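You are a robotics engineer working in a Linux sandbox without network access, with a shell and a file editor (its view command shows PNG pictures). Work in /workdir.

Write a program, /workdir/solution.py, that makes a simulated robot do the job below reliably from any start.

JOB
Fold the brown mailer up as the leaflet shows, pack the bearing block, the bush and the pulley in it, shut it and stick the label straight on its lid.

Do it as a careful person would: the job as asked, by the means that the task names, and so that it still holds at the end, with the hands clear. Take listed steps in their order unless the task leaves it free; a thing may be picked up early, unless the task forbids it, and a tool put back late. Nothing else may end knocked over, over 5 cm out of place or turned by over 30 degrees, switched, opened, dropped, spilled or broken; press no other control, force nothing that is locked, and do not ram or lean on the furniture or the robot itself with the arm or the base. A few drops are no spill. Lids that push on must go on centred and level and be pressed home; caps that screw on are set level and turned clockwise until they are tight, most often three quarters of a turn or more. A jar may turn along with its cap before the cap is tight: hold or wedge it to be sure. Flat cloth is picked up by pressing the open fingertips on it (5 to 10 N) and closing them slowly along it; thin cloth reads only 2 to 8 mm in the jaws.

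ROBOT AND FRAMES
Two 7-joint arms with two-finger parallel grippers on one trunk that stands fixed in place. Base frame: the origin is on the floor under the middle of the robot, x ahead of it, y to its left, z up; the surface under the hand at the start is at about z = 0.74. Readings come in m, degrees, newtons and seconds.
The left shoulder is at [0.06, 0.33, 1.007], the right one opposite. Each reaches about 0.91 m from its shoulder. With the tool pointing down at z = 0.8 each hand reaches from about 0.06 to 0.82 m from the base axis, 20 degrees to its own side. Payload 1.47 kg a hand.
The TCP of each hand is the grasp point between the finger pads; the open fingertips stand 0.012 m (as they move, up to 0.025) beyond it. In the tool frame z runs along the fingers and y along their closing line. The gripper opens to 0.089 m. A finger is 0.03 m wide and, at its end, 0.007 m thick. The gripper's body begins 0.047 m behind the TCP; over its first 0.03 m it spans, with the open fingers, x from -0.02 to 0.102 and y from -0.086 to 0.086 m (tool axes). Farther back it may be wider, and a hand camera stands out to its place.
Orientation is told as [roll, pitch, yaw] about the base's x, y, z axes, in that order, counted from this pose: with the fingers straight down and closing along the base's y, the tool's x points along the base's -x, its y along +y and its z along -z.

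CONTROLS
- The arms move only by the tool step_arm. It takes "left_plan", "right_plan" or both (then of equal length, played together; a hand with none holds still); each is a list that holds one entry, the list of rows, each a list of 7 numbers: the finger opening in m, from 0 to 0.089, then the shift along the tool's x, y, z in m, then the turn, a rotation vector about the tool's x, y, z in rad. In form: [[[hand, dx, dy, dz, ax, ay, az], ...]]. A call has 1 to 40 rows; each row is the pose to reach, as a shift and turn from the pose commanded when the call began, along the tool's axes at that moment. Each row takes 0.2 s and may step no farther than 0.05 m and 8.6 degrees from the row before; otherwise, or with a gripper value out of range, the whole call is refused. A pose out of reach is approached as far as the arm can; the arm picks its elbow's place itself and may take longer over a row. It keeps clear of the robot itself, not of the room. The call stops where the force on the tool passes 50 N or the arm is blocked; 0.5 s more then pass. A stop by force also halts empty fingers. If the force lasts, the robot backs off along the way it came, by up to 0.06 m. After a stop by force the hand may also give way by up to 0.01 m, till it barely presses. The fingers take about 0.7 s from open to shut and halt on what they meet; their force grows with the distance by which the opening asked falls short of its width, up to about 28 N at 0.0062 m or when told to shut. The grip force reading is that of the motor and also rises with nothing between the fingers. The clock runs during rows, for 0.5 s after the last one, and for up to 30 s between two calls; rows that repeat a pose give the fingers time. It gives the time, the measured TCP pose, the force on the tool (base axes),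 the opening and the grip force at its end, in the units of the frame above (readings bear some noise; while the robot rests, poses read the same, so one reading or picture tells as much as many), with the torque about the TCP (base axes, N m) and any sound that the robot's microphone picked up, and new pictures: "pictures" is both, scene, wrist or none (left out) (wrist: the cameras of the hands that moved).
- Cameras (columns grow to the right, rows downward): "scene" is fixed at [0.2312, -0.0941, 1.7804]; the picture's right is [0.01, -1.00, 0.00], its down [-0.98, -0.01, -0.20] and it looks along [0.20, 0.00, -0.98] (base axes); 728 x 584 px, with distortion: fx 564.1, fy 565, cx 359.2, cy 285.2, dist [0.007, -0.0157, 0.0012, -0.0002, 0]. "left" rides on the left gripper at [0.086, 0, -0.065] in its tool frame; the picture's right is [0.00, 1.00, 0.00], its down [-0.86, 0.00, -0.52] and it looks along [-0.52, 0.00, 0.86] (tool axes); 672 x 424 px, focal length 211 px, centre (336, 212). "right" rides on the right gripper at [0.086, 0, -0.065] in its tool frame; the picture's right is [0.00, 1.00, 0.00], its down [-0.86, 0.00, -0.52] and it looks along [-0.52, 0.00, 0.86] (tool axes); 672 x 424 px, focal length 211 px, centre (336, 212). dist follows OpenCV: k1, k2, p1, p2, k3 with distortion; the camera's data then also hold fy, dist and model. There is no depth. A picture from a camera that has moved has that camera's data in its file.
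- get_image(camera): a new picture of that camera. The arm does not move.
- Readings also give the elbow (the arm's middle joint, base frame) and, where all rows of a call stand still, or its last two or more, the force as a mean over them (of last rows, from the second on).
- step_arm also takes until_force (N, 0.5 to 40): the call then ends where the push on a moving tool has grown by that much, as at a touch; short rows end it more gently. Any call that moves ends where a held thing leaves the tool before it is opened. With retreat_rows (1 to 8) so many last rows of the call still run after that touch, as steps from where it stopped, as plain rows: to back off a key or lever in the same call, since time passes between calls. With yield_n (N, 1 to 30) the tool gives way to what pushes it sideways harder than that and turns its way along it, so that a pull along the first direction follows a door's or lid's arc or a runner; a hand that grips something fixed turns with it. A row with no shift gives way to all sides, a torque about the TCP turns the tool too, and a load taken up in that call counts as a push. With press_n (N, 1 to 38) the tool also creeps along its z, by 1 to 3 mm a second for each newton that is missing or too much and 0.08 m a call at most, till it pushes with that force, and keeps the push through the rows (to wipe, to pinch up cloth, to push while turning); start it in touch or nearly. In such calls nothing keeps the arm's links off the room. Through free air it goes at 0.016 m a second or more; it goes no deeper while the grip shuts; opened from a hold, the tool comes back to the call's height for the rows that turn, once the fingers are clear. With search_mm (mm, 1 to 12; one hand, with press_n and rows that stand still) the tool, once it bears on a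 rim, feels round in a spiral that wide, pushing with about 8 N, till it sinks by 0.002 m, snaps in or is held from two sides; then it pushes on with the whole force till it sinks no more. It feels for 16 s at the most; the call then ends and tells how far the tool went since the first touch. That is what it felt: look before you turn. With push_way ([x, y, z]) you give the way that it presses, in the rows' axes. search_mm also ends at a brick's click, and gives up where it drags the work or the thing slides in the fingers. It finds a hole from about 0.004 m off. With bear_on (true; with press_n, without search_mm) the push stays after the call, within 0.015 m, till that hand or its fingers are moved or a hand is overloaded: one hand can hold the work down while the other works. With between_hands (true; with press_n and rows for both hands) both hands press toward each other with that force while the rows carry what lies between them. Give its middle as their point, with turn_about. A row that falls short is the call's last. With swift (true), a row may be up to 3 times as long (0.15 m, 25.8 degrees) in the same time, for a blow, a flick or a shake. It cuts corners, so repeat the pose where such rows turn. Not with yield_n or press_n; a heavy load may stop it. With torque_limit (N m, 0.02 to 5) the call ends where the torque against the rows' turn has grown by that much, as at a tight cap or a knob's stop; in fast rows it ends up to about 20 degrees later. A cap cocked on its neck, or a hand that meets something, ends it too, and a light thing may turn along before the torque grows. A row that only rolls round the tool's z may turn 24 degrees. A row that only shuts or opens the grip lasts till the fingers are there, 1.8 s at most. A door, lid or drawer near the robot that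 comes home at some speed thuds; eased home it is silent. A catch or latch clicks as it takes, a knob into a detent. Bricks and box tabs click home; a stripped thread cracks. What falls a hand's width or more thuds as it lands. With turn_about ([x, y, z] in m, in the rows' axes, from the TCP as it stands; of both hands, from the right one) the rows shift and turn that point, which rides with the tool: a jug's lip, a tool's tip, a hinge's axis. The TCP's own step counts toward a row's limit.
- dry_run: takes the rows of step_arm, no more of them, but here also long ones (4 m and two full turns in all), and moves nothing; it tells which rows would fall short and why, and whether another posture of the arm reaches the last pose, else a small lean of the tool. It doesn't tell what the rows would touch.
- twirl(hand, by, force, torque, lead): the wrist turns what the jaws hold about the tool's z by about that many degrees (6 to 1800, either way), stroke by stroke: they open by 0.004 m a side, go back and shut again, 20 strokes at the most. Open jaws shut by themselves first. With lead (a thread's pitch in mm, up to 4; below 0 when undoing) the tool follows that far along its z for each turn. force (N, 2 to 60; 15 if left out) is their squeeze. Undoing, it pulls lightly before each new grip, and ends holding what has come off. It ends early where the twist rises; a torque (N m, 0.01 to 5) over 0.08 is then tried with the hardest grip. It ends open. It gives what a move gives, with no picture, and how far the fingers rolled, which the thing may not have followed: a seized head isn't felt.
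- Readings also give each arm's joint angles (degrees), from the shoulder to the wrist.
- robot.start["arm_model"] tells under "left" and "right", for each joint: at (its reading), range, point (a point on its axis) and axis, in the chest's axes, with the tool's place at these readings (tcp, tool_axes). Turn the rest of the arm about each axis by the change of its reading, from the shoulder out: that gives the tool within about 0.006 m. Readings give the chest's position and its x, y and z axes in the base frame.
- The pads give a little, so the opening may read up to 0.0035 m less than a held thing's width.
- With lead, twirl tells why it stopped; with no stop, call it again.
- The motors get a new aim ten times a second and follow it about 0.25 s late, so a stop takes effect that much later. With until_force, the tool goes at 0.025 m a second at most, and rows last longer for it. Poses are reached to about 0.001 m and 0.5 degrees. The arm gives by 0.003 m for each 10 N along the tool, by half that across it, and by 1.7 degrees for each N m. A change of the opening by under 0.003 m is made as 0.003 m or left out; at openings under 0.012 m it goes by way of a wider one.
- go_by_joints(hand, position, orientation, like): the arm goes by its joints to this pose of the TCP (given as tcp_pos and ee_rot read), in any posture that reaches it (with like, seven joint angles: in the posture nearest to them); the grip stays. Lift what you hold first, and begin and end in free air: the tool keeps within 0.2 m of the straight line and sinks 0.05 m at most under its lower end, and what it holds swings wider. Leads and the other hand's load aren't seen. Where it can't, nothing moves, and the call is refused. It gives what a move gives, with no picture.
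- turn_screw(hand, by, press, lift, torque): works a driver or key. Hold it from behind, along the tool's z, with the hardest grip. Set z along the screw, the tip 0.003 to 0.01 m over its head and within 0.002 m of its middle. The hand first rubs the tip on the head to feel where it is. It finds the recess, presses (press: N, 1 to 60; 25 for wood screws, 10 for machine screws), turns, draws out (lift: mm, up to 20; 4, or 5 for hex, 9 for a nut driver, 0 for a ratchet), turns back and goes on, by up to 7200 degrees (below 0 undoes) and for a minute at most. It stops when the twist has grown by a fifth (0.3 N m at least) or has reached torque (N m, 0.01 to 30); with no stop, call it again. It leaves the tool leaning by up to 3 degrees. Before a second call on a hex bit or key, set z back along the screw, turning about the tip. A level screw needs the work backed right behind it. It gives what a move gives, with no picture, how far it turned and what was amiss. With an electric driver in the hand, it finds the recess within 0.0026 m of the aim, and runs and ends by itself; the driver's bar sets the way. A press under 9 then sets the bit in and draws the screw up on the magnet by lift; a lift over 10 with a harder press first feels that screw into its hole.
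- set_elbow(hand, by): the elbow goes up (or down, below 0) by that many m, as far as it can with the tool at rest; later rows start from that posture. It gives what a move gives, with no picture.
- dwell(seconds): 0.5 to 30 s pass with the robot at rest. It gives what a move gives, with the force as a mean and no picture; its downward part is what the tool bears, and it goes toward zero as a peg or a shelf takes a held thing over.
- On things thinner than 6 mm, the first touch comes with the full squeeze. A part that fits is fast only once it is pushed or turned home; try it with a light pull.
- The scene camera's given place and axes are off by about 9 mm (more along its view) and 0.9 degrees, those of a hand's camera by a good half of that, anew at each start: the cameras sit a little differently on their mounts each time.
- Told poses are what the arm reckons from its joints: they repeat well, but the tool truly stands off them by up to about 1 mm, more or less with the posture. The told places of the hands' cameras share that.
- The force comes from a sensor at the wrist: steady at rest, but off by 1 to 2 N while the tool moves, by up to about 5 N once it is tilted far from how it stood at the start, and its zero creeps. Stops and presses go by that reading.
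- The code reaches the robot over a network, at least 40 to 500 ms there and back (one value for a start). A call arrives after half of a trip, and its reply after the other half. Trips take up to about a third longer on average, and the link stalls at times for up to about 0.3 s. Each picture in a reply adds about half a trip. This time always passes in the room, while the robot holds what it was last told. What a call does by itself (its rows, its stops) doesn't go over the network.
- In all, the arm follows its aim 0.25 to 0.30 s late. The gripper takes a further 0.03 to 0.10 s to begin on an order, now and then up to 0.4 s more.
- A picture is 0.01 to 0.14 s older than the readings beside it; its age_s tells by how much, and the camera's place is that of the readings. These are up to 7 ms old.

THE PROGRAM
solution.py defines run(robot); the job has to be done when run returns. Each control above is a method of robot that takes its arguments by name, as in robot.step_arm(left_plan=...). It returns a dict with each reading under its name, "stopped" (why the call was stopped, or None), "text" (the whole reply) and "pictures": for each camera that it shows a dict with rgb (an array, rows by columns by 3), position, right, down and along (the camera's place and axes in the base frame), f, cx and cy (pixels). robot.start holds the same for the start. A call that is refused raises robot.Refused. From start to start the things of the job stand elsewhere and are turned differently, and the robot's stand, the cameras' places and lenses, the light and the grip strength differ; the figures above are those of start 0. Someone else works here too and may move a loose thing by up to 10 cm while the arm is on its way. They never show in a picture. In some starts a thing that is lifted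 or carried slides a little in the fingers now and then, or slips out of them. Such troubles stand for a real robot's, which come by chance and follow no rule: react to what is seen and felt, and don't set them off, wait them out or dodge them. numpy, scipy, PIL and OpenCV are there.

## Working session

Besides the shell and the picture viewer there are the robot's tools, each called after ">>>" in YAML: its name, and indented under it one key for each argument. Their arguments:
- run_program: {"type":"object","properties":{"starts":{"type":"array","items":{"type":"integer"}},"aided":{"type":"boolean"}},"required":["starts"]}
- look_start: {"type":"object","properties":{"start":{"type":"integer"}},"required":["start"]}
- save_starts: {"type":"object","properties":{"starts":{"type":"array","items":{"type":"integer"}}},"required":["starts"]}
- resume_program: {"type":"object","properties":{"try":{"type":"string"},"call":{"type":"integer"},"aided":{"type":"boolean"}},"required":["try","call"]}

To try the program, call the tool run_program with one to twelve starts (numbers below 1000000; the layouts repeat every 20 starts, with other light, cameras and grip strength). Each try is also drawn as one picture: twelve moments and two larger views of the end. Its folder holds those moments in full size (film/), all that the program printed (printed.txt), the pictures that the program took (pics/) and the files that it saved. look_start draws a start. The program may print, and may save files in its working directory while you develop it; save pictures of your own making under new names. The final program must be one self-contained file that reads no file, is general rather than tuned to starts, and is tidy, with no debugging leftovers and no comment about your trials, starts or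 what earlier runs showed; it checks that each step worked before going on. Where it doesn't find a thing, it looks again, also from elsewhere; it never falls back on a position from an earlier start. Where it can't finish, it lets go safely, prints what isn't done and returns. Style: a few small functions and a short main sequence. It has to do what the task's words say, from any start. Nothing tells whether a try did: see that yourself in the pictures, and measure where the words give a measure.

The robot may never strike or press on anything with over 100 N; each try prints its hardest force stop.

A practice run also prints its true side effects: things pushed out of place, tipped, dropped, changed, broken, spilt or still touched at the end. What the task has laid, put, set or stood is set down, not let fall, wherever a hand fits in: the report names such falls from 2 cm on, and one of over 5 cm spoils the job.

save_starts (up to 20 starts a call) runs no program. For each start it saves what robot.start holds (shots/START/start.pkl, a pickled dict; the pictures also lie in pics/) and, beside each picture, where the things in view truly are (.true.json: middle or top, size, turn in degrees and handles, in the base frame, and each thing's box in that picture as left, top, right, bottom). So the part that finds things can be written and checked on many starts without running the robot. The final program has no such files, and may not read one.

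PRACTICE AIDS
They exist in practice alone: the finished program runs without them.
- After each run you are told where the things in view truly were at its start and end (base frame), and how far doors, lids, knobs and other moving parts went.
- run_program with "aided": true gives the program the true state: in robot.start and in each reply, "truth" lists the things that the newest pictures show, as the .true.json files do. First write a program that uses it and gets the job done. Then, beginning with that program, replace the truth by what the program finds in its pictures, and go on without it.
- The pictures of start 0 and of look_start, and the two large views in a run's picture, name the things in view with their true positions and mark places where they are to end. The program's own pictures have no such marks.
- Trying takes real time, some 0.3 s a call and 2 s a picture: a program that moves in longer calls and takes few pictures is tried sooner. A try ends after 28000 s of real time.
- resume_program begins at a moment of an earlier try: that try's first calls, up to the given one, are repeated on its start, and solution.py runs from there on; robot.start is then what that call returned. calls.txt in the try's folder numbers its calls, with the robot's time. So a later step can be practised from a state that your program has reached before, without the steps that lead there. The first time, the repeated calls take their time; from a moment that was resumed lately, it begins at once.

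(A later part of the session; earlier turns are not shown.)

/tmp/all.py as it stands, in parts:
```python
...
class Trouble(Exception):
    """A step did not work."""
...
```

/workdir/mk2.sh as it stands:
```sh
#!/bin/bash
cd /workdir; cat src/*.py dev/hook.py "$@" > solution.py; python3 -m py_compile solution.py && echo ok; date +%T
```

```bash
cd /workdir && cat runs/133_start58/printed.txt runs/133_start77/printed.txt runs/133_start51/printed.txt | cut -c1-200; cp -r src old/src8; cat > dev/x206.py <<'E'
def pack(rig, box, parts):
    raise Trouble('enough')
E
./mk2.sh dev/x206.py; cat dev/hook.py | head -120
```

```text
lock a side wall: the arm was stopped: stopped in row 5 (left hand): the force on the tool passed its limit at 50 N (the readings are from after the stop); the commanded pose is now the measured one
lock a side wall: the arm was stopped: stopped in row 5 (left hand): the force on the tool passed its limit at 50 N (the readings are from after the stop); the commanded pose is now the measured one
The mailer is folded, packed, shut and labelled.
fold the ears in: the arm was stopped: stopped in row 20 (left hand): the force on the tool passed its limit at 50 N (the readings are from after the stop); the commanded pose is now the measured one
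pack the bearing block: it slipped out
The mailer is folded, packed, shut and labelled.
start the creases: the arm was stopped: stopped in row 9 (right hand): the force on the tool passed its limit at 50 N (the readings are from after the stop); the commanded pose is now the measured one
pack the pulley: it slipped out
The mailer is folded, packed, shut and labelled.
ok
21:19:47


# ================================================================ development hooks
import sys, pickle, traceback
np.set_printoptions(precision=1, suppress=True, linewidth=200)
TRUTH, LOG, DEV = {}, open('log.txt', 'w'), {'n': 0, 'box': None, 'help': True}
def log(*a): print(*a, file=LOG, flush=True)
def say(*a): print(*a); log(*a)
def note(o):
    for t in o.get('truth') or []: TRUTH[t['name']] = dict(t, stamp=o.get('time', DEV['rig'].reply['time']), n=DEV['n'])
def true_frame():
    m = TRUTH['brown mailer']; y = [m['yaw']]
    for n, t in TRUTH.items():
        if n.endswith(('front wall', 'back wall', 'outer wall')) and t['n'] == m['n']:
            y.append(m['yaw'] + wrap(np.degrees(np.arctan2(t['axis'][1], t['axis'][0])) - m['yaw'], 90))
    return Frame(*(1000 * vec(*m['centre'][:2])), float(np.mean(y[1:] or y)))
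def true_name(flap):
    return 'brown mailer ' + {0: '', 1: 'left ', -1: 'right '}[flap[1]] + {'ridge': 'wall top', 'tuck': 'tuck flap', 'wing': 'lid wing'}.get(flap[0], flap[0])
def short(flap): return ''.join(w[0] for w in flap[0].split()) + {0: '', 1: 'R', -1: 'L'}[flap[1]]
def true_angles(recent=2):
    return {f: TRUTH[true_name(f)]['now'] for f in FLAPS if true_name(f) in TRUTH and 'now' in TRUTH[true_name(f)] and TRUTH[true_name(f)]['n'] >= DEV['n'] - recent}
def wall_angles():
    out = {}
    for wall, ear, way in ((FRONT, 'front ear', -1), (BACK, 'back ear', 1)):
        for side in (1, -1):
            t = TRUTH.get(true_name((ear, side)))
            if t and t['n'] >= DEV['n'] - 2:
                c = 1000 * vec(*t['centre']); y = way * true_frame().local(c[:2])[1] - 54; z = c[2] - TABLE - 1.5
                out[wall] = np.degrees(np.arctan2(z, y) - np.arctan2(24 * np.sin(np.radians(t['now'])), 31))
    return out
def where():
    names = [f.name for f in traceback.extract_stack()][::-1]
    return '<'.join([n for n in names if n not in ('where', 'go', 'play', 'together', 'call', '<lambda>', '<listcomp>', 'work', 'step', 'locate_', 'moved', 'insist', 'insist_', 'wrapped')][:2])
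class Spy:
    def __init__(self, robot): self.robot, self.start, self.Refused = robot, robot.start, robot.Refused
    def __getattr__(self, name):
        def call(**kw):
            o = getattr(self.robot, name)(**kw); DEV['n'] += 1; note(o)
            if name == 'get_image': DEV.setdefault('pics', []).append(DEV['n'])
            return o
        return call
STATES = {}
def state():
    rig, box = DEV['rig'], DEV['box']; parts, label, edge = DEV['things']
    return dict(k=DEV['k'], n=DEV['n'], pose=box.pose.copy(), loose=set(box.loose), clicks=rig.clicks, hands=[(h.mount.copy(), h.white, h.stance.copy(), h.zero.copy()) for h in rig.hands],
                parts={n: p.pose.copy() for n, p in parts.items()}, label=label.pose.copy(), edge=edge, truth=dict(TRUTH))
def keep():
    if 'things' in DEV: STATES[DEV['n']] = state()
def restore(rig, box):
    box.pose[:] = RESUME['pose']; box.loose = set(RESUME['loose']); DEV['n'] = RESUME['n']; rig.clicks = RESUME['clicks']
    for h, (mount, white, stance, zero) in zip(rig.hands, RESUME['hands']): h.mount, h.white, h.stance, h.zero = mount, white, stance, zero
_play = Rig.play
def play(self, plans, **kw):
    try: return _play(self, plans, **kw)
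    finally:
        o = self.reply; box = DEV['box']; keep()
        extra = [e for e in o['text'].split('chest axes')[1].split('\n')[1:] if e.strip() and not e.startswith(('pictures', 'truth', 'stops so far')) and 'joints allow' not in e and 'as much as was asked' not in e]
        for h in plans:
            m = h.measured(); F = h.force(); s = vec(-h.side, 1); b = box or Frame(0, 0, 0); q = o[h.name + '_joint angles']
            log('%d t=%.0f %s %s tip %s %.1f err %s F %s %.1f op %.1f q3 %.0f q7 %.0f' % (DEV['n'], o['time'], where(), h.name[0], (b.local(m[:2]) * s), m[2] - TABLE, np.r_[turned((m - h.stance)[:2], -b.yaw) * s, (m - h.stance)[2]], turned(F[:2], -b.yaw) * s, F[2], h.opening(), q[2], q[6]), ' | '.join(extra)[:200])
Rig.play = play
def dump(views, tag, **more):
    rig = DEV['rig']
    pickle.dump(dict(views=[dict(hand=v.hand.name, pic=v.raw, stances=v.stances, openings=v.openings) for v in views], truth=dict(TRUTH), n=DEV['n'], tag=tag,
                     mounts=[h.mount.copy() for h in rig.hands], whites=[h.white for h in rig.hands], **more), open('v%03d.pkl' % DEV['n'], 'wb'))
_init = View.__init__
def init(self, hand, picture):
    _init(self, hand, picture)
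    self.raw = dict({k: v for k, v in picture.items() if k != 'rgb'}, png=cv2.imencode('.png', picture['rgb'])[1].tobytes())
    self.stances = [h.stance.copy() for h in hand.rig.hands]; self.openings = [h.opening() for h in hand.rig.hands]
View.__init__ = init
_fit = fit_edges
def fit_edges(thing, views, spread, hands=()):
    DEV['share'] = r = _fit(thing, views, spread, hands)
    if hands:
        dump(views, 'survey', pose=thing.pose.copy()); DEV['box'] = thing
        if TRUTH: t = true_frame(); say('survey err', thing.origin - t.origin, '%.1f' % wrap(thing.yaw - t.yaw), np.round(r, 2).tolist(), *[h.mount for h in hands])
    return r
_locate = Mailer.locate
def locate_(self, views, worked=(), turn=36):
    dump(views, where(), pose=self.pose.copy(), loose=set(self.loose), worked=list(worked))
    seen = _locate(self, views, worked, turn); fail = not seen
    line = '%d t=%.0f LOOK %s %s' % (DEV['n'], DEV['rig'].reply['time'], where(), np.round(DEV['share'], 2).tolist())
    if not TRUTH:
        (log if seen else say)(line, self.pose)
        return seen
    t = true_frame(); A = {**wall_angles(), **true_angles()}; err = np.r_[t.local(self.origin), wrap(self.yaw - t.yaw)]
    bad = fail or TRUTH['brown mailer']['tilt'] < 5 and np.abs(err[:2]).max() > 2.5 or abs(err[2]) > 1.3 or any(abs(self[f] - A[f]) > 10 for f in worked if f in A)
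    (say if bad else log)(line, 'BAD' if bad else '', 'at', t.pose, 'tilt', TRUTH['brown mailer']['tilt'], 'err', err, ' '.join('%s=%.0f/%.0f' % (short(f), self[f], A.get(f, -99)) for f in FLAPS if f in self.loose or abs(A.get(f, self[f]) - self[f]) > 3))
    return seen
Mailer.locate = locate_
_find_part = find_part
def find_part(views, name, z=8.0):
    f = _find_part(views, name, z); dump(views, 'part', name=name, z=z)
    if name in TRUTH:
        t = TRUTH[name]; c = 1000 * vec(*t['centre'])
        log('%d PART %s %s true %s tilt %s' % (DEV['n'], where(), name, c, t['tilt']), 'inbox', DEV['box'].local(c[:2]), 'err', None if f is None else np.r_[f.origin - c[:2], wrap(f.yaw - t['yaw'] - 90, 180)])
    return f
_find_label = find_label
def find_label(views, edge):
    f = _find_label(views, edge); dump(views, 'label', edge=edge)
    if 'label' in TRUTH:
        t = TRUTH['label']; c = 1000 * vec(*t['centre'])
        log('%d LABEL edge %.0f true %s' % (DEV['n'], edge, c), np.round(DEV['share'], 2).tolist(), 'err', None if f is None else np.r_[f.origin - c[:2], wrap(f.yaw - t['yaw'], 180)])
    return f
_fits = Label.fits
def fits(self, views, *a, **k):
    before = self.pose.copy(); r = _fits(self, views, *a, **k); dump(views, 'fits', pose=before)
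    line = '%d FITS %s %s from %s by %s' % (DEV['n'], where(), np.round(DEV['share'], 2).tolist(), before, np.r_[Frame(*before).local(self.origin), (self.pose - before)[2:]])
    if 'label' in TRUTH:
        t = TRUTH['label']; c = 1000 * vec(*t['centre'])
        line += ' err %s' % np.r_[-self.local(c[:2]), wrap(self.yaw - t['yaw'], 180), self.pose[3] + TABLE - c[2]]
    (log if r else say)(line)
    return r
Label.fits = fits
_insist = insist
RESUME = None
DEV['k'] = 0
def insist(rig, box, what, *rest, **kw):
    DEV['k'] += 1
```

>>> run_program:
  starts: [58,77,51]
  aided: true

```text
start 58: the program ran to its end; ended at 494 s after 229 calls; force stops 0; side effects: none; picture: runs/135_start58/film.png
truly, at the start (base frame, m): brown mailer middle [0.49, -0.035, 0.741], turned -7.0 degrees; bearing block middle [0.387, 0.312, 0.748], turned -57.0 degrees; brown mailer inside top [0.49, -0.031, 0.743], turned -7.0 degrees; bush middle [0.37, 0.204, 0.748], turned 98.0 degrees; pulley middle [0.563, 0.298, 0.748], turned 87.0 degrees; label middle [0.507, -0.349, 0.815], turned -120.0 degrees; brown mailer front wall middle [0.479, -0.12, 0.741], turned to 0.0 degrees (shut 90.0, open 0.0); brown mailer left front ear middle [0.362, -0.104, 0.741], turned to -0.0 degrees (shut 90.0, open 0.0); brown mailer left outer wall middle [0.361, -0.02, 0.741], turned to -0.0 degrees (shut 90.0, open 0.0); brown mailer right front ear middle [0.597, -0.133, 0.741], turned to -0.0 degrees (shut 90.0, open 0.0); brown mailer left wall top middle [0.326, -0.015, 0.741], turned to -0.0 degrees (shut 90.0, open 0.0); brown mailer back wall middle [0.5, 0.05, 0.741], turned to -0.0 degrees (shut 90.0, open 0.0); brown mailer right outer wall middle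 [0.619, -0.051, 0.741], turned to -0.0 degrees (shut 90.0, open 0.0); brown mailer left inner wall middle [0.292, -0.011, 0.741], turned to -0.0 degrees (shut 90.0, open 0.0); brown mailer left back ear middle [0.382, 0.063, 0.741], turned to 0.0 degrees (shut 90.0, open 0.0); brown mailer right wall top middle [0.653, -0.056, 0.741], turned to 0.0 degrees (shut 90.0, open 0.0)
truly, at the end (base frame, m): brown mailer middle [0.461, 0.041, 0.741], turned 94.0 degrees; bearing block middle [0.465, 0.39, 0.748], turned 0.0 degrees; brown mailer inside top [0.457, 0.041, 0.743], turned 94.0 degrees; bush middle [0.36, 0.44, 0.748], turned 98.0 degrees; pulley middle [0.572, 0.41, 0.748], turned 87.0 degrees; label middle [0.507, -0.349, 0.815], turned -120.0 degrees; brown mailer left lid wing middle [0.413, -0.073, 0.857], turned to -1.1 degrees (shut 90.0, open 0.0); brown mailer right lid wing middle [0.397, 0.147, 0.857], turned to 0.2 degrees (shut 90.0, open 0.0); brown mailer left wall top middle [0.468, -0.054, 0.805], turned to 87.3 degrees (shut 90.0, open 0.0); brown mailer right wall top middle [0.454, 0.136, 0.805], turned to 89.0 degrees (shut 90.0, open 0.0); brown mailer left outer wall middle [0.469, -0.057, 0.773], turned to 89.6 degrees (shut 90.0, open 0.0); brown mailer right front ear middle [0.485, 0.138, 0.772], turned to 89.5 degrees (shut 90.0, open 0.0); brown mailer right outer wall middle [0.454, 0.139, 0.773], turned to 89.6 degrees (shut 90.0, open 0.0); brown mailer left inner wall middle [0.468, -0.05, 0.774], turned to 92.0 degrees (shut 90.0, open 0.0); brown mailer right inner wall middle [0.454, 0.132, 0.774], turned to 90.3 degrees (shut 90.0, open 0.0); brown mailer left front ear middle [0.499, -0.052, 0.772], turned to 89.5 degrees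 (shut 90.0, open 0.0)
truly, parts that move: brown mailer front wall turns from 90 (shut) to 0 (open) degrees: 0 at the start, 0 to 140.8 on the way, 88.1 at the end; brown mailer left front ear turns from 90 (shut) to 0 (open) degrees: -0 at the start, -9.1 to 162.7 on the way, 89.5 at the end; brown mailer left outer wall turns from 90 (shut) to 0 (open) degrees: -0 at the start, -0.2 to 90.4 on the way, 89.6 at the end; brown mailer right front ear turns from 90 (shut) to 0 (open) degrees: -0 at the start, -1 to 162 on the way, 89.5 at the end; brown mailer left wall top turns from 90 (shut) to 0 (open) degrees: -0 at the start, -0.6 to 93.9 on the way, 87.3 at the end; brown mailer back wall turns from 90 (shut) to 0 (open) degrees: -0 at the start, -0 to 144.8 on the way, 88.4 at the end; brown mailer right outer wall turns from 90 (shut) to 0 (open) degrees: -0 at the start, -0.1 to 90.4 on the way, 89.6 at the end; brown mailer left inner wall turns from 90 (shut) to 0 (open) degrees: -0 at the start, -0 to 134.4 on the way, 92 at the end
survey err [-1.2  0.2] -0.2 [0.79, 0.9, 0.82, 0.82, 0.88, 0.83] [ 1.9 -0.4  0.3  0.1  0.2 -0.3] [ 1.1  1.9  5.4  0.3 -0.1  0.4]
95 t=178 LOOK inspect<stand_walls [0.48, 0.56] BAD at [465.  40.  90.] tilt 24 err [ 0.3 -3.1  0.1] fw=24/80 bw=28/1
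Gave up: enough. Not done: pack the parts, shut the lid, stick the label on.
steps intplac@42 thecrea@64 bacwall@95 frowall@107 earin@120 earin@135 sidwall@150 sidwall@194 end@229
label [-392.3  -18.7] yaw -34 [0.815, 0.816]

start 77: the program ran to its end; ended at 555 s after 238 calls; force stops 0; side effects: none; picture: runs/135_start77/film.png
truly, at the start (base frame, m): brown mailer middle [0.473, 0.022, 0.741], turned -85.0 degrees; bearing block middle [0.496, 0.302, 0.748], turned 92.0 degrees; brown mailer inside top [0.477, 0.022, 0.743], turned -85.0 degrees; bush middle [0.608, 0.188, 0.748], turned 167.0 degrees; pulley middle [0.346, 0.29, 0.748], turned -176.0 degrees; label middle [0.515, -0.321, 0.815], turned -123.0 degrees; brown mailer right outer wall middle [0.483, -0.107, 0.741], turned to -0.0 degrees (shut 90.0, open 0.0); brown mailer right front ear middle [0.398, -0.103, 0.741], turned to -0.0 degrees (shut 90.0, open 0.0); brown mailer right wall top middle [0.486, -0.142, 0.741], turned to 0.0 degrees (shut 90.0, open 0.0); brown mailer right inner wall middle [0.489, -0.176, 0.741], turned to 0.0 degrees (shut 90.0, open 0.0); brown mailer right back ear middle [0.566, -0.09, 0.741], turned to 0.0 degrees (shut 90.0, open 0.0); brown mailer front wall middle [0.388, 0.015, 0.741], turned to 0.0 degrees (shut 90.0, open 0.0); brown mailer back wall middle [0.558, 0.029, 0.741], turned to -0.0 degrees (shut 90.0, open 0.0); brown mailer left inner wall middle [0.457, 0.221, 0.741], turned to 0.0 degrees (shut 90.0, open 0.0); brown mailer left wall top middle [0.46, 0.186, 0.741], turned to 0.0 degrees (shut 90.0, open 0.0); brown mailer right lid wing middle [0.651, -0.074, 0.741], turned to 0.0 degrees (shut 90.0, open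 0.0)
truly, at the end (base frame, m): brown mailer middle [0.438, 0.068, 0.741], turned 93.0 degrees; bearing block middle [0.497, 0.419, 0.748], turned 180.0 degrees; brown mailer inside top [0.434, 0.067, 0.743], turned 93.0 degrees; bush middle [0.608, 0.41, 0.748], turned 167.0 degrees; pulley middle [0.351, 0.411, 0.748], turned -176.0 degrees; label middle [0.515, -0.321, 0.815], turned -123.0 degrees; brown mailer left lid wing middle [0.386, -0.045, 0.857], turned to -1.2 degrees (shut 90.0, open 0.0); brown mailer right lid wing middle [0.376, 0.175, 0.857], turned to 0.1 degrees (shut 90.0, open 0.0); brown mailer right wall top middle [0.433, 0.163, 0.805], turned to 89.5 degrees (shut 90.0, open 0.0); brown mailer left wall top middle [0.442, -0.027, 0.805], turned to 88.2 degrees (shut 90.0, open 0.0); brown mailer right outer wall middle [0.433, 0.166, 0.773], turned to 89.6 degrees (shut 90.0, open 0.0); brown mailer left outer wall middle [0.442, -0.031, 0.773], turned to 89.6 degrees (shut 90.0, open 0.0); brown mailer right front ear middle [0.463, 0.164, 0.772], turned to 89.5 degrees (shut 90.0, open 0.0); brown mailer right inner wall middle [0.433, 0.159, 0.774], turned to 89.9 degrees (shut 90.0, open 0.0); brown mailer left inner wall middle [0.442, -0.024, 0.774], turned to 91.1 degrees (shut 90.0, open 0.0); brown mailer left front ear middle [0.473, -0.026, 0.772], turned to 89.5 degrees (shut 90.0, open 0.0)
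truly, parts that move: brown mailer right outer wall turns from 90 (shut) to 0 (open) degrees: -0 at the start, -0.2 to 90.4 on the way, 89.6 at the end; brown mailer right front ear turns from 90 (shut) to 0 (open) degrees: -0 at the start, -1.1 to 161.8 on the way, 89.5 at the end; brown mailer right wall top turns from 90 (shut) to 0 (open) degrees: 0 at the start, -2 to 90.6 on the way, 89.5 at the end; brown mailer right inner wall turns from 90 (shut) to 0 (open) degrees: 0 at the start, -1 to 130.3 on the way, 89.9 at the end; brown mailer right back ear turns from 90 (shut) to 0 (open) degrees: 0 at the start, -24 to 167 on the way, 89.5 at the end; brown mailer front wall turns from 90 (shut) to 0 (open) degrees: 0 at the start, 0 to 141.5 on the way, 88.1 at the end; brown mailer back wall turns from 90 (shut) to 0 (open) degrees: -0 at the start, -0 to 146.3 on the way, 88.3 at the end; brown mailer left inner wall turns from 90 (shut) to 0 (open) degrees: 0 at the start, 0 to 133.8 on the way, 91.1 at the end
survey err [ 0.4 -0.3] -0.3 [0.78, 0.88, 0.74, 0.76, 0.75, 0.86] [ 1.8 -1.7 12.  -0.4 -0.7  0.6] [  3.   -2.3 -11.9  -0.6   0.   -0.7]
91 t=195 LOOK inspect<stand_walls [0.51, 0.59] BAD at [464.   65.   90.6] tilt 25 err [-0.2 -6.9 -0.1] fw=31/82 bw=28/1
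stand the back wall: the mailer has moved
102 t=212 LOOK inspect<stand [0.47, 0.47] BAD at [445.   65.   90.6] tilt 25 err [-1.  -5.5 -0.2] fw=22/82 bw=32/1
Gave up: enough. Not done: pack the parts, shut the lid, stick the label on.
steps intplac@44 thecrea@61 bacwall@91 frowall@115 earin@128 earin@143 sidwall@158 sidwall@202 end@238
label [-392.4  -57.5] yaw -36 [0.815, 0.816]

start 51: the program ran to its end; ended at 551 s after 251 calls; force stops 0; side effects: none; picture: runs/135_start51/film.png
truly, at the start (base frame, m): brown mailer middle [0.422, 0.001, 0.741], turned -145.0 degrees; bearing block middle [0.544, 0.201, 0.748], turned 149.0 degrees; brown mailer inside top [0.424, -0.002, 0.743], turned -145.0 degrees; bush middle [0.281, 0.262, 0.748], turned -123.0 degrees; pulley middle [0.616, 0.336, 0.748], turned -85.0 degrees; label middle [0.469, -0.401, 0.815], turned -66.0 degrees; brown mailer left front ear middle [0.47, 0.138, 0.741], turned to -0.0 degrees (shut 90.0, open 0.0); brown mailer back wall middle [0.471, -0.069, 0.741], turned to -0.0 degrees (shut 90.0, open 0.0); brown mailer right back ear middle [0.374, -0.136, 0.741], turned to 0.0 degrees (shut 90.0, open 0.0); brown mailer lid middle [0.52, -0.137, 0.741], turned to -0.0 degrees (shut 90.0, open 0.0); brown mailer right lid wing middle [0.43, -0.201, 0.741], turned to 0.0 degrees (shut 90.0, open 0.0); brown mailer left inner wall middle [0.585, 0.116, 0.741], turned to 0.0 degrees (shut 90.0, open 0.0); brown mailer left wall top middle [0.557, 0.096, 0.741], turned to 0.0 degrees (shut 90.0, open 0.0); brown mailer left outer wall middle [0.528, 0.076, 0.741], turned to -0.0 degrees (shut 90.0, open 0.0); brown mailer right outer wall middle [0.316, -0.074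, 0.741], turned to -0.0 degrees (shut 90.0, open 0.0); brown mailer tuck flap middle [0.566, -0.203, 0.741], turned to -0.0 degrees (shut 90.0, open 0.0)
truly, at the end (base frame, m): brown mailer middle [0.457, 0.011, 0.741], turned 88.0 degrees; bearing block middle [0.513, 0.36, 0.748], turned 180.0 degrees; brown mailer inside top [0.453, 0.011, 0.743], turned 88.0 degrees; bush middle [0.28, 0.36, 0.748], turned -123.0 degrees; pulley middle [0.621, 0.439, 0.748], turned -85.0 degrees; label middle [0.469, -0.401, 0.815], turned -66.0 degrees; brown mailer right lid wing middle [0.406, 0.123, 0.857], turned to 1.2 degrees (shut 90.0, open 0.0); brown mailer left lid wing middle [0.396, -0.097, 0.857], turned to -1.2 degrees (shut 90.0, open 0.0); brown mailer right wall top middle [0.461, 0.106, 0.805], turned to 88.1 degrees (shut 90.0, open 0.0); brown mailer left wall top middle [0.453, -0.084, 0.805], turned to 86.2 degrees (shut 90.0, open 0.0); brown mailer right outer wall middle [0.461, 0.109, 0.773], turned to 89.6 degrees (shut 90.0, open 0.0); brown mailer left outer wall middle [0.453, -0.088, 0.773], turned to 89.6 degrees (shut 90.0, open 0.0); brown mailer left front ear middle [0.483, -0.086, 0.772], turned to 89.5 degrees (shut 90.0, open 0.0); brown mailer right inner wall middle [0.461, 0.102, 0.774], turned to 91.2 degrees (shut 90.0, open 0.0); brown mailer right front ear middle [0.491, 0.105, 0.772], turned to 89.5 degrees (shut 90.0, open 0.0); brown mailer left inner wall middle [0.453, -0.081, 0.774], turned to 93.1 degrees (shut 90.0, open 0.0)
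truly, parts that move: brown mailer left front ear turns from 90 (shut) to 0 (open) degrees: -0 at the start, -8.9 to 161 on the way, 89.5 at the end; brown mailer back wall turns from 90 (shut) to 0 (open) degrees: -0 at the start, -0 to 145.9 on the way, 88.2 at the end; brown mailer right back ear turns from 90 (shut) to 0 (open) degrees: 0 at the start, -22.8 to 166.2 on the way, 89.5 at the end; brown mailer lid turns from 90 (shut) to 0 (open) degrees: -0 at the start, -7.1 to 1.4 on the way, -0.7 at the end; brown mailer right lid wing turns from 90 (shut) to 0 (open) degrees: 0 at the start, 0 to 1.5 on the way, 1.2 at the end; brown mailer left inner wall turns from 90 (shut) to 0 (open) degrees: 0 at the start, -0.2 to 133.6 on the way, 93.1 at the end; brown mailer left wall top turns from 90 (shut) to 0 (open) degrees: 0 at the start, -0.6 to 88.1 on the way, 86.2 at the end; brown mailer left outer wall turns from 90 (shut) to 0 (open) degrees: -0 at the start, -0.3 to 90.5 on the way, 89.6 at the end
survey err [-0.4  0.1] -0.1 [0.89, 0.91, 0.86, 0.82, 0.87, 0.83] [ 0.7 -5.5 -8.3 -0.1 -0.5 -0.3] [  1.6  -2.7 -10.9  -0.1   0.3  -0.2]
90 t=174 LOOK inspect<stand_walls [0.56, 0.53] BAD at [461.   11.   91.2] tilt 23 err [-0.4 -3.7 -0.3] fw=21/78 bw=28/1
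lock a side wall: the fingertips found no hold
Gave up: enough. Not done: pack the parts, shut the lid, stick the label on.
steps intplac@42 thecrea@58 bacwall@90 frowall@103 earin@115 earin@130 sidwall@145 sidwall@216 end@251
label [-411.2  -28.5] yaw 26 [0.815, 0.816]
```

```bash
cd /workdir && ls runs/133_start58 && grep -v -E "step_arm$|get_image$" runs/133_start58/calls.txt | head; grep -n "" runs/133_start58/calls.txt | sed -n 135,215p | awk '{printf "%s %s %s| ", $1,$2,substr($4,1,1)}'; echo; grep -E "^(1[5-9][0-9]) " runs/135_start58/log.txt | cut -c1-150 | head -30; ls runs/133_start58/film runs/133_start58/pics | head -80 | tr '\n' ' '
```

```text
calls.txt
film
film.png
pics
printed.txt
solution.py
100 210.6 s dwell
113 255.7 s dwell
133 302.4 s go_by_joints
204 447.5 s go_by_joints
292 600.8 s go_by_joints
383 800.2 s go_by_joints
135:135 302.7 g| 136:136 307.4 s| 137:137 308.4 s| 138:138 310.6 s| 139:139 312.1 s| 140:140 312.2 g| 141:141 319.5 s| 142:142 321.9 s| 143:143 326.7 s| 144:144 329.1 s| 145:145 330.2 s| 146:146 331.7 s| 147:147 332.9 s| 148:148 336.6 s| 149:149 336.6 g| 150:150 336.8 g| 151:151 339.5 s| 152:152 339.6 g| 153:153 341.6 s| 154:154 342.8 s| 155:155 344.0 s| 156:156 345.3 s| 157:157 346.5 s| 158:158 347.7 s| 159:159 349.0 s| 160:160 352.0 s| 161:161 354.0 s| 162:162 355.1 s| 163:163 357.5 s| 164:164 358.9 s| 165:165 359.0 g| 166:166 362.4 s| 167:167 364.3 s| 168:168 365.9 s| 169:169 367.4 s| 170:170 368.6 s| 171:171 369.8 s| 172:172 372.1 s| 173:173 373.1 s| 174:174 373.9 s| 175:175 375.6 s| 176:176 382.8 s| 177:177 387.4 s| 178:178 389.6 s| 179:179 393.8 s| 180:180 394.6 s| 181:181 397.4 s| 182:182 401.0 s| 183:183 403.2 s| 184:184 404.6 s| 185:185 408.6 s| 186:186 409.9 s| 187:187 412.5 s| 188:188 414.0 s| 189:189 415.7 s| 190:190 416.9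 s| 191:191 420.3 s| 192:192 420.4 g| 193:193 420.6 g| 194:194 425.9 s| 195:195 427.5 s| 196:196 429.4 s| 197:197 433.4 s| 198:198 433.5 g| 199:199 433.7 g| 200:200 438.9 s| 201:201 440.4 s| 202:202 442.3 s| 203:203 445.9 s| 204:204 447.5 g| 205:205 447.6 g| 206:206 447.8 g| 207:207 453.0 s| 208:208 454.8 s| 209:209 454.9 g| 210:210 458.4 s| 211:211 460.3 s| 212:212 461.9 s| 213:213 463.4 s| 214:214 464.6 s| 215:215 465.8 s| 
150 t=342 LOOK inspect<fold_ears [0.89, 0.91]  at [459.  40.  95.] tilt 0 err [ 0.8  0.5 -0.6] fw=77/76 bw=77/79 feR=85/87 feL=84/85 beR=86/86 beL=86/
151 t=345 draw_walls<close_side r tip [98.   2.2] 90.3 err [-0.   1.2  0.3] F [-0.  -0.8] -0.5 op 45.9 q3 11 q7 118 
152 t=345 LOOK confirm<draw_walls [0.91]  at [459.   40.   94.6] tilt 0 err [ 0.5  0.9 -0.3] fw=77/77 bw=78/77 feR=84/87 feL=83/85 beR=86/86 beL=86/86
153 t=347 draw_walls<close_side r tip [97.4  1.8] 70.6 err [-0.6  0.8  0.6] F [ 0.  -0.7] -0.4 op 45.9 q3 11 q7 120 
154 t=348 draw_walls<close_side r tip [98.8  2.6] 60.2 err [0.3 0.7 1.2] F [0.2 0.6] 1.4 op 45.9 q3 11 q7 120 
155 t=349 draw_walls<close_side r tip [98.9  2.3] 58.2 err [-0.2 -0.6  3.1] F [0.7 0.5] 5.4 op 38.9 q3 11 q7 120 
156 t=351 draw_walls<close_side r tip [99.   2.5] 55.3 err [-0.6 -1.2  4.3] F [0.4 0.1] 7.3 op 30.7 q3 11 q7 119 
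157 t=352 draw_walls<close_side r tip [98.9  2.6] 53.2 err [-1.2 -2.   6.1] F [ 0.7 -0.5] 9.9 op 23.7 q3 11 q7 119 
158 t=353 draw_walls<close_side r tip [99.1  2.6] 50.1 err [-1.9 -3.5  9.3] F [ 0.5 -1. ] 14.6 op 16.6 q3 11 q7 118 
159 t=355 back_off<draw_walls r tip [98.9 -2.8] 100.5 err [-0.2  0.7  0.5] F [0.3 0.5] 0.4 op 16.6 q3 11 q7 118 
160 t=358 draw_walls<close_side r tip [109.6 -19.5] 120.8 err [-0.4  0.5  0.8] F [0.3 0.6] 0.4 op 19.6 q3 19 q7 31 
161 t=360 hold<close_side r tip [35.3 -5.1] 16.1 err [ 0.3  0.9 -0.2] F [0. 0.] 0.3 op 19.6 q3 20 q7 34 
162 t=361 hold<close_side r tip [34.9 -5.3] 5.0 err [-0.1  0.7  0.2] F [0.2 0.3] 0.6 op 19.6 q3 19 q7 34 
163 t=363 bear<hold r tip [40.8 -5.2] 0.8 err [-0.8 -8.5 17.1] F [6.3 0.2] 27.1 op 22.9 q3 19 q7 34 
164 t=365 bear<hold r tip [40.9 -5.2] 0.7 err [-5.8 -9.3 20.5] F [ 0.7 -0.7] 29.6 op 23.7 q3 20 q7 33 
165 t=365 LOOK confirm<hold [0.88]  at [459.   41.   94.6] tilt 0 err [-0.1  0.1  0. ] fw=85/84 bw=86/86 feR=83/85 feL=82/85 beR=86/85 beL=86/86
166 t=368 lift_flap<close_side l tip [240.    0.8] 119.5 err [-0.   0.8 -0.5] F [0.5 0.2] -0.3 op 23.7 q3 -16 q7 15 
167 t=370 lever<lift_flap l tip [226.3   0.6] 12.0 err [ 0.8  0.6 -0.6] F [-0.1 -0.5] -0.4 op 23.7 q3 -19 q7 -12 
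168 t=372 lever<lift_flap l tip [218.1   0.2] 3.0 err [-0.3  0.2  0.4] F [0.  0.9] 0.6 op 23.7 q3 -18 q7 -13 
169 t=373 bear<lever l tip [216.5   0.3] 2.7 err [ 1.4 -0.1  0.3] F [2.4 0.8] 2.5 op 24.1 q3 -18 q7 -12 
170 t=374 bear<lever l tip [215.9   0.1] 2.8 err [ 3.2 -0.2 -0.1] F [5.5 0.7] 1.2 op 24.8 q3 -18 q7 -12 
171 t=375 bear<lever l tip [215.7   0.3] 2.8 err [ 4.  -0.5  0.2] F [ 6.6 -0.8] 0.6 op 24.8 q3 -18 q7 -12 
172 t=377 bear<lever l tip [215.6   0.3] 2.8 err [ 4.5 -0.2  0.5] F [8.4 1.1] 3.8 op 25.2 q3 -18 q7 -11 
173 t=379 lever<lift_flap l tip [188.4   0.5] 54.5 err [ 2.9 -1.2  2.5] F [6.4 1.1] 7.0 op 24.8 q3 -18 q7 2 
174 t=380 lever<lift_flap l tip [210.1   0.8] 64.7 err [0.2 0.8 0. ] F [-0.2  0.5] 0.3 op 23.7 q3 -20 q7 -0 
175 t=381 lift_flap<close_side l tip [249.1   0.4] 62.3 err [ 0.6  0.4 -0.3] F [-0.6  0.8] 0.4 op 23.7 q3 -22 q7 -6 
176 t=382 roll_side<close_side l tip [220.    0.3] 11.6 err [ 0.9  0.3 -0.6] F [-0.3  0.8] 0.4 op 35.9 q3 -27 q7 -33 
177 t=389 roll_side<close_side l tip [47.6  0.6] 111.1 err [-0.1  0.6 -0.3] F [0.1 0.3] 1.9 op 35.5 q3 -15 q7 7 
178 t=393 roll_side<close_side l tip [80.2  0.5] 79.1 err [0.2 0.5 0.6] F [ 0.5 -0.3] 1.6 op 57.7 q3 -18 q7 34 
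179 t=396 roll_side<close_side l tip [81.6  0.5] 37.2 err [0.4 0.5 0.2] F [-0.6  0.3] 4.6 op 43.3 q3 -20 q7 27 
runs/133_start58/film: 00_0s.png 01_30s.png 02_71s.png 03_103s.png 04_150s.png 05_190s.png 06_286s.png 07_355s.png 08_491s.png 09_607s.png 10_798s.png 11_850s.png  runs/133_start58/pics: 000_left.json 000_left.png 000_right.json 000_right.png 000_scene.json 000_scene.png 003_left.json 003_left.png 004_right.json 004_right.png 006_left.json 006_left.png 007_right.json 007_right.png 010_left.json 010_left.png 023_left.json 023_left.png 037_left.json 037_left.png 050_left.json 050_left.png 051_right.json 051_right.png 054_left.json 054_left.png 055_right.json 055_right.png 060_left.json 060_left.png 061_right.json 061_right.png 064_left.json 064_left.png 065_right.json 065_right.png 071_left.json 071_left.png 072_right.json 072_right.png 074_left.json 074_left.png 075_right.json 075_right.png 079_left.json 079_left.png 080_right.json 080_right.png 086_left.json 086_left.png 102_left.json 102_left.png 115_left.json 115_left.png 116_right.json 116_right.png 121_right.json 121_right.png 130_left.json 130_left.png 131_right.json 131_right.png 137_left.json 137_left.png 146_left.json 
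```

```bash
cd /workdir && ls runs/133_start58/pics | grep png | sed -n 30,60p | tr '\n' ' '; cat mont.py; grep -E "^(1[89][0-9]) " runs/135_start58/log.txt | cut -c1-190 | head -16; grep -n "" runs/133_start58/calls.txt | sed -n 215,262p | awk '{printf "%s %s| ", $1" "$2,substr($4,1,1)}'
```

```text
130_left.png 131_right.png 137_left.png 146_left.png 147_right.png 153_left.png 165_left.png 166_right.png 171_right.png 182_left.png 183_right.png 185_left.png 199_left.png 229_left.png 230_right.png 235_left.png 236_right.png 243_left.png 244_right.png 247_right.png 275_left.png 276_right.png 280_left.png 287_right.png 293_left.png 294_right.png 296_left.png 297_right.png 301_left.png 308_right.png 314_left.png import sys,glob
from PIL import Image
# usage: mont.py cols scale files...
cols=int(sys.argv[1]); sc=float(sys.argv[2]); ims=[]
for f in sys.argv[3:]:
    box=None
    if ':' in f: f,b=f.split(':'); box=tuple(map(int,b.split(',')))
    for ff in sorted(glob.glob(f)):
        im=Image.open(ff).convert('RGB')
        if box: im=im.crop(box)
        ims.append(im.resize((int(im.width*sc),int(im.height*sc)),Image.LANCZOS))
w=max(i.width for i in ims); h=max(i.height for i in ims)
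W=Image.new('RGB',(w*cols,h*((len(ims)+cols-1)//cols)))
for i,im in enumerate(ims): W.paste(im,((i%cols)*w,(i//cols)*h))
W.save('/workdir/pics/a.png'); print(W.size,len(ims))
181 t=400 squeeze<flatten_side l tip [88.5 26.9] 25.9 err [-1.   0.9 -0. ] F [-1.9  2.4] -0.4 op 23.3 q3 -15 q7 13 
182 t=403 squeeze<flatten_side l tip [86.3 23. ] 16.8 err [-2.9 -8.5 12.4] F [1.8 2.7] 25.6 op 40.0 q3 -15 q7 13 
183 t=405 squeeze<flatten_side l tip [86.2 25.8] 25.5 err [-0.3 -0.2 -0.4] F [1.5 1.9] -0.6 op 29.2 q3 -15 q7 13 
184 t=406 squeeze<seat_side l tip [94.  25.9] 27.4 err [ 0.  -0.1  0.4] F [0.  1.5] -0.1 op 18.5 q3 -15 q7 12 
185 t=408 squeeze<seat_side l tip [95.2 25.7] 25.0 err [ 0.2 -0.3  1.1] F [1. 2.] 3.0 op 9.2 q3 -15 q7 12 
186 t=412 squeeze<seat_side l tip [95.1 23.8] 17.0 err [-3.5 -7.7 11.5] F [-0.6  1. ] 23.4 op 9.6 q3 -15 q7 12 heard: click, click
187 t=413 squeeze<seat_side l tip [95.1 23.4] 15.9 err [-3.7 -8.5 12.3] F [0.2 2.1] 25.9 op 14.4 q3 -15 q7 12 
188 t=415 close_side<fold l tip [98.9 32.3] 45.2 err [0.1 0.4 0.2] F [0.7 1.2] 0.2 op 88.8 q3 -15 q7 13 
189 t=417 back_off<stand_back l tip [99.6 -1.5] 100.2 err [0.7 0.4 0.2] F [0.8 1.4] -0.2 op 88.8 q3 -16 q7 14 
191 t=420 back_off<stand_back r tip [55.9 -3.8] 99.1 err [ 0.3  0.7 -0.9] F [0.4 0.3] -0.5 op 19.6 q3 22 q7 29 
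192 t=423 stand_back<inspect l tip [197.7 -36.2] 170.4 err [-0.  -0.2  0.4] F [0.3 0.8] 0.2 op 88.8 q3 -26 q7 104 
192 t=423 stand_back<inspect r tip [200.8  -3.8] 169.5 err [-0.2  0.1 -0.5] F [-0.1  0.3] 0.0 op 88.8 q3 11 q7 112 
194 t=423 LOOK inspect<close_side [0.89, 0.88]  at [459.   40.   94.6] tilt 0 err [0.9 0.3 0.1] fw=89/90 bw=87/89 feR=82/85 feL=89/90 beR=85/85 beL=89/-99 owL=89/90 rL=91/87 iwL=90/92
195 t=429 hold_wall<close_side l tip [94.  25.7] 30.8 err [-1.2 -0.3  2.8] F [0.9 3.2] 8.7 op 9.6 q3 -23 q7 9 
196 t=430 hold_wall<close_side l tip [95.  23.7] 19.2 err [-2.2 -5.3 10. ] F [ 0.8 -0. ] 21.5 op 9.6 q3 -23 q7 9 
197 t=430 LOOK confirm<hold_wall [0.89]  at [460.   41.   94.6] tilt 0 err [ 0.3 -0.2 -0.1] fw=89/88 bw=87/88 feR=81/-99 beR=85/-99
215:215 465.8 s| 216:216 467.1 s| 217:217 469.3 s| 218:218 471.1 s| 219:219 472.1 s| 220:220 473.7 s| 221:221 480.0 s| 222:222 484.6 s| 223:223 487.5 s| 224:224 490.9 s| 225:225 493.2 s| 226:226 495.4 s| 227:227 496.8 s| 228:228 498.4 s| 229:229 502.7 s| 230:230 503.9 s| 231:231 506.5 s| 232:232 508.0 s| 233:233 509.9 s| 234:234 514.2 s| 235:235 514.3 g| 236:236 514.4 g| 237:237 518.3 s| 238:238 520.4 s| 239:239 520.4 g| 240:240 522.0 s| 241:241 523.5 s| 242:242 524.8 s| 243:243 526.1 s| 244:244 528.3 s| 245:245 530.3 s| 246:246 530.4 g| 247:247 532.6 s| 248:248 534.5 s| 249:249 535.9 s| 250:250 537.5 s| 251:251 540.9 s| 252:252 541.0 g| 253:253 541.2 g| 254:254 544.0 s| 255:255 544.0 g| 256:256 544.2 g| 257:257 547.1 s| 258:258 549.6 s| 259:259 549.7 g| 260:260 551.2 s| 261:261 552.7 s| 262:262 554.1 s| 
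```

```bash
cd /workdir && sed -n 120,200p dev/hook.py; cat > dev/peek.py <<'E'
def run(robot):
    s = robot.start
    print({k: s[k] for k in s if k.startswith(('left', 'right')) and 'elbow' not in k}, s.get('stopped'))
    print(s['text'][:300])
    o = robot.dwell(seconds=0.5)
    print(o['left_force'], o['right_force'])
    for c in ('right', 'left', 'scene'):
        o = robot.get_image(camera=c)
    for t in o.get('truth') or []:
        if t['name'] == 'brown mailer': print(t)
E
cp dev/peek.py solution.py
```

```text
    DEV['k'] += 1
    if RESUME and DEV['k'] < RESUME['k']: return
    if RESUME and DEV['k'] == RESUME['k']: restore(rig, box)
    DEV.setdefault('steps', []).append('%s@%d' % (what.split()[-2][:3] + what.split()[-1][:4], DEV['n']))
    log('=====', what, DEV['n'])
    keep()
    return _insist(rig, box, what, *rest, **kw)
_prepare = prepare
def prepare(rig):
    if RESUME:
        DEV['k'] = 1; DEV['box'] = Mailer(0, 0, 0)
        r = DEV['box'], {n: Frame(*p) for n, p in RESUME['parts'].items()}, Label(*RESUME['label'][:3], 75.5, 0), RESUME['edge']
        if rig.reply.get('truth') is not None or AIDED: TRUTH.update(RESUME['truth'])
    else: r = _prepare(rig)
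    DEV['things'] = r[1:]
    return r
_Rig = Rig.__init__
def rig_init(self, robot):
    DEV['rig'] = self; _Rig(self, robot); note(robot.start)
Rig.__init__ = rig_init
def peek(tag, cams=('scene', 'left', 'right')):
    for c in cams: DEV['rig'].robot.get_image(camera=c)
    A = {**wall_angles(), **true_angles(len(cams) - 1)}
    say('   %d %s' % (DEV['n'], tag), ' '.join('%s=%.1f' % (short(f), a) for f, a in A.items() if abs(a) > 6), 'box', true_frame().pose, 'clicks', DEV['rig'].clicks)
_run = run
def report():
    pickle.dump(STATES, open('states.pkl', 'wb'))
    say('steps', ' '.join(DEV.get('steps', [])), 'end@%d' % DEV['n'])
    if TRUTH and 'label' in TRUTH:
        b = true_frame(); t = TRUTH['label']
        say('label', b.local(1000 * vec(*t['centre'][:2])), 'yaw %.0f' % wrap(t['yaw'] - b.yaw, 180), t['foot_top_z'])
def run(robot):
    try:
        if 'experiment' in globals():
            rig = Rig(Spy(robot)); box, parts, label, edge = prepare(rig); restore(rig, box); DEV['k'] = RESUME['k']
            experiment(rig, box, parts, label, edge)
        else: _run(Spy(robot))
    except Exception: say(''.join(traceback.format_exc().splitlines(True)[-5:]))
    report()
def tab(side):
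    A = true_angles(); a, b, c = [A.get(f, np.nan) for f in side_flaps(side)]
    p = vec(98.3, 1.5) + 63.1 * heading(a) + 6.9 * heading(a + b) + 64.1 * heading(a + b + c)
    return 'angles %.1f %.1f %.1f tab x %.2f z %.2f' % (a, b, c, *p)
```

>>> resume_program:
  try: "133_start58"
  call: 194
  aided: true

```text
start 58: the program ran to its end; ended at 427 s after 4 calls; force stops 0; side effects: ship box right side is still touched; ship box right inner is still touched; picture: runs/136_start58/film.png
truly, at the start (base frame, m): brown mailer middle [0.49, -0.035, 0.741], turned -7.0 degrees; bearing block middle [0.387, 0.312, 0.748], turned -57.0 degrees; brown mailer inside top [0.49, -0.031, 0.743], turned -7.0 degrees; bush middle [0.37, 0.204, 0.748], turned 98.0 degrees; pulley middle [0.563, 0.298, 0.748], turned 87.0 degrees; label middle [0.507, -0.349, 0.815], turned -120.0 degrees; brown mailer front wall middle [0.479, -0.12, 0.741], turned to 0.0 degrees (shut 90.0, open 0.0); brown mailer left front ear middle [0.362, -0.104, 0.741], turned to -0.0 degrees (shut 90.0, open 0.0); brown mailer left outer wall middle [0.361, -0.02, 0.741], turned to -0.0 degrees (shut 90.0, open 0.0); brown mailer right front ear middle [0.597, -0.133, 0.741], turned to -0.0 degrees (shut 90.0, open 0.0); brown mailer left wall top middle [0.326, -0.015, 0.741], turned to -0.0 degrees (shut 90.0, open 0.0); brown mailer back wall middle [0.5, 0.05, 0.741], turned to -0.0 degrees (shut 90.0, open 0.0); brown mailer right outer wall middle [0.619, -0.051, 0.741], turned to -0.0 degrees (shut 90.0, open 0.0); brown mailer left inner wall middle [0.292, -0.011, 0.741], turned to -0.0 degrees (shut 90.0, open 0.0); brown mailer left back ear middle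 [0.382, 0.063, 0.741], turned to 0.0 degrees (shut 90.0, open 0.0); brown mailer right wall top middle [0.653, -0.056, 0.741], turned to 0.0 degrees (shut 90.0, open 0.0)
truly, at the end (base frame, m): brown mailer middle [0.472, 0.04, 0.741], turned 91.0 degrees; bearing block middle [0.464, 0.389, 0.748], turned 0.0 degrees; brown mailer inside top [0.468, 0.04, 0.743], turned 91.0 degrees; bush middle [0.36, 0.44, 0.748], turned 98.0 degrees; pulley middle [0.572, 0.41, 0.748], turned 87.0 degrees; label middle [0.507, -0.349, 0.815], turned -120.0 degrees; brown mailer right wall top middle [0.47, 0.135, 0.805], turned to 88.2 degrees (shut 90.0, open 0.0); brown mailer right inner wall middle [0.47, 0.132, 0.774], turned to 92.2 degrees (shut 90.0, open 0.0); brown mailer right outer wall middle [0.47, 0.139, 0.773], turned to 89.7 degrees (shut 90.0, open 0.0); brown mailer right back ear middle [0.439, 0.135, 0.772], turned to 89.5 degrees (shut 90.0, open 0.0); brown mailer right front ear middle [0.501, 0.136, 0.772], turned to 89.5 degrees (shut 90.0, open 0.0); brown mailer right lid wing middle [0.411, 0.149, 0.857], turned to 0.3 degrees (shut 90.0, open 0.0); brown mailer back wall middle [0.417, 0.039, 0.773], turned to 88.0 degrees (shut 90.0, open 0.0); brown mailer front wall middle [0.527, 0.041, 0.773], turned to 87.9 degrees (shut 90.0, open 0.0); brown mailer lid middle [0.413, 0.039, 0.857], turned to -0.8 degrees (shut 90.0, open 0.0); brown mailer left lid wing middle [0.414, -0.071, 0.857], turned to -1.1 degrees (shut 90.0, open 0.0)
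truly, parts that move: brown mailer front wall turns from 90 (shut) to 0 (open) degrees: 0 at the start, 0 to 141.1 on the way, 87.9 at the end; brown mailer left front ear turns from 90 (shut) to 0 (open) degrees: -0 at the start, -9.7 to 161.6 on the way, 81.8 at the end; brown mailer left outer wall turns from 90 (shut) to 0 (open) degrees: -0 at the start, -0 to 2.4 on the way, 0.3 at the end; brown mailer right front ear turns from 90 (shut) to 0 (open) degrees: -0 at the start, -1 to 161.3 on the way, 89.5 at the end; brown mailer left wall top turns from 90 (shut) to 0 (open) degrees: -0 at the start, -0.6 to 0.3 on the way, -0.5 at the end; brown mailer back wall turns from 90 (shut) to 0 (open) degrees: -0 at the start, -0 to 143.8 on the way, 88 at the end; brown mailer right outer wall turns from 90 (shut) to 0 (open) degrees: -0 at the start, -0 to 90.4 on the way, 89.7 at the end; brown mailer left inner wall turns from 90 (shut) to 0 (open) degrees: -0 at the start, -0 to 0.7 on the way, 0.4 at the end
{'left_tcp_pos': [0.4561, 0.1355, 0.7934], 'left_ee_rot': [0.1, -32.4, -179.0], 'left_force': [-3.9, 1.4, 12.0], 'left_torque': [-0.19, 0.13, 0.08], 'left_opening': 0.0096, 'left_gripper_force': 16.6, 'left_joint angles': [26.5, 32.2, -7.1, 102.7, 15.1, 76.7, 12.8], 'right_tcp_pos': [0.4899, -0.1581, 0.9223], 'right_ee_rot': [0.0, 0.1, 90.1], 'right_force': [0.1, 0.1, -0.1], 'right_torque': [-0.02, 0.02, 0.02], 'right_opening': 0.0888, 'right_gripper_force': 0.2, 'right_joint angles': [16.7, 1.7, 5.2, 122.7, -0.3, 55.7, 111.9], "left joints allow a turn about the tool's z of": [240.0, -190.0]} None
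time: 425.9
left_tcp_pos: [0.4561, 0.1355, 0.7934]
left_ee_rot: [0.1, -32.4, -179.0]
left_force: [-3.9, 1.4, 12.0]
left_torque: [-0.19, 0.13, 0.08]
left_opening: 0.0096
left_gripper_force: 16.6
left_joint angles: [26.5, 32.2, -7.1, 102.7, 15.1, 76.7, 12.8]
left_elbow: [0.2421, 0.247, 1.2272]
right_t
[-3.7, 1.3, 11.6] [0.1, 0.2, 0.0]
{'name': 'brown mailer', 'centre': [0.472, 0.04, 0.741], 'size': [0.196, 0.108, 0.003], 'yaw': 91.0, 'tilt': 0, 'foot_top_z': [0.74, 0.743]}
```

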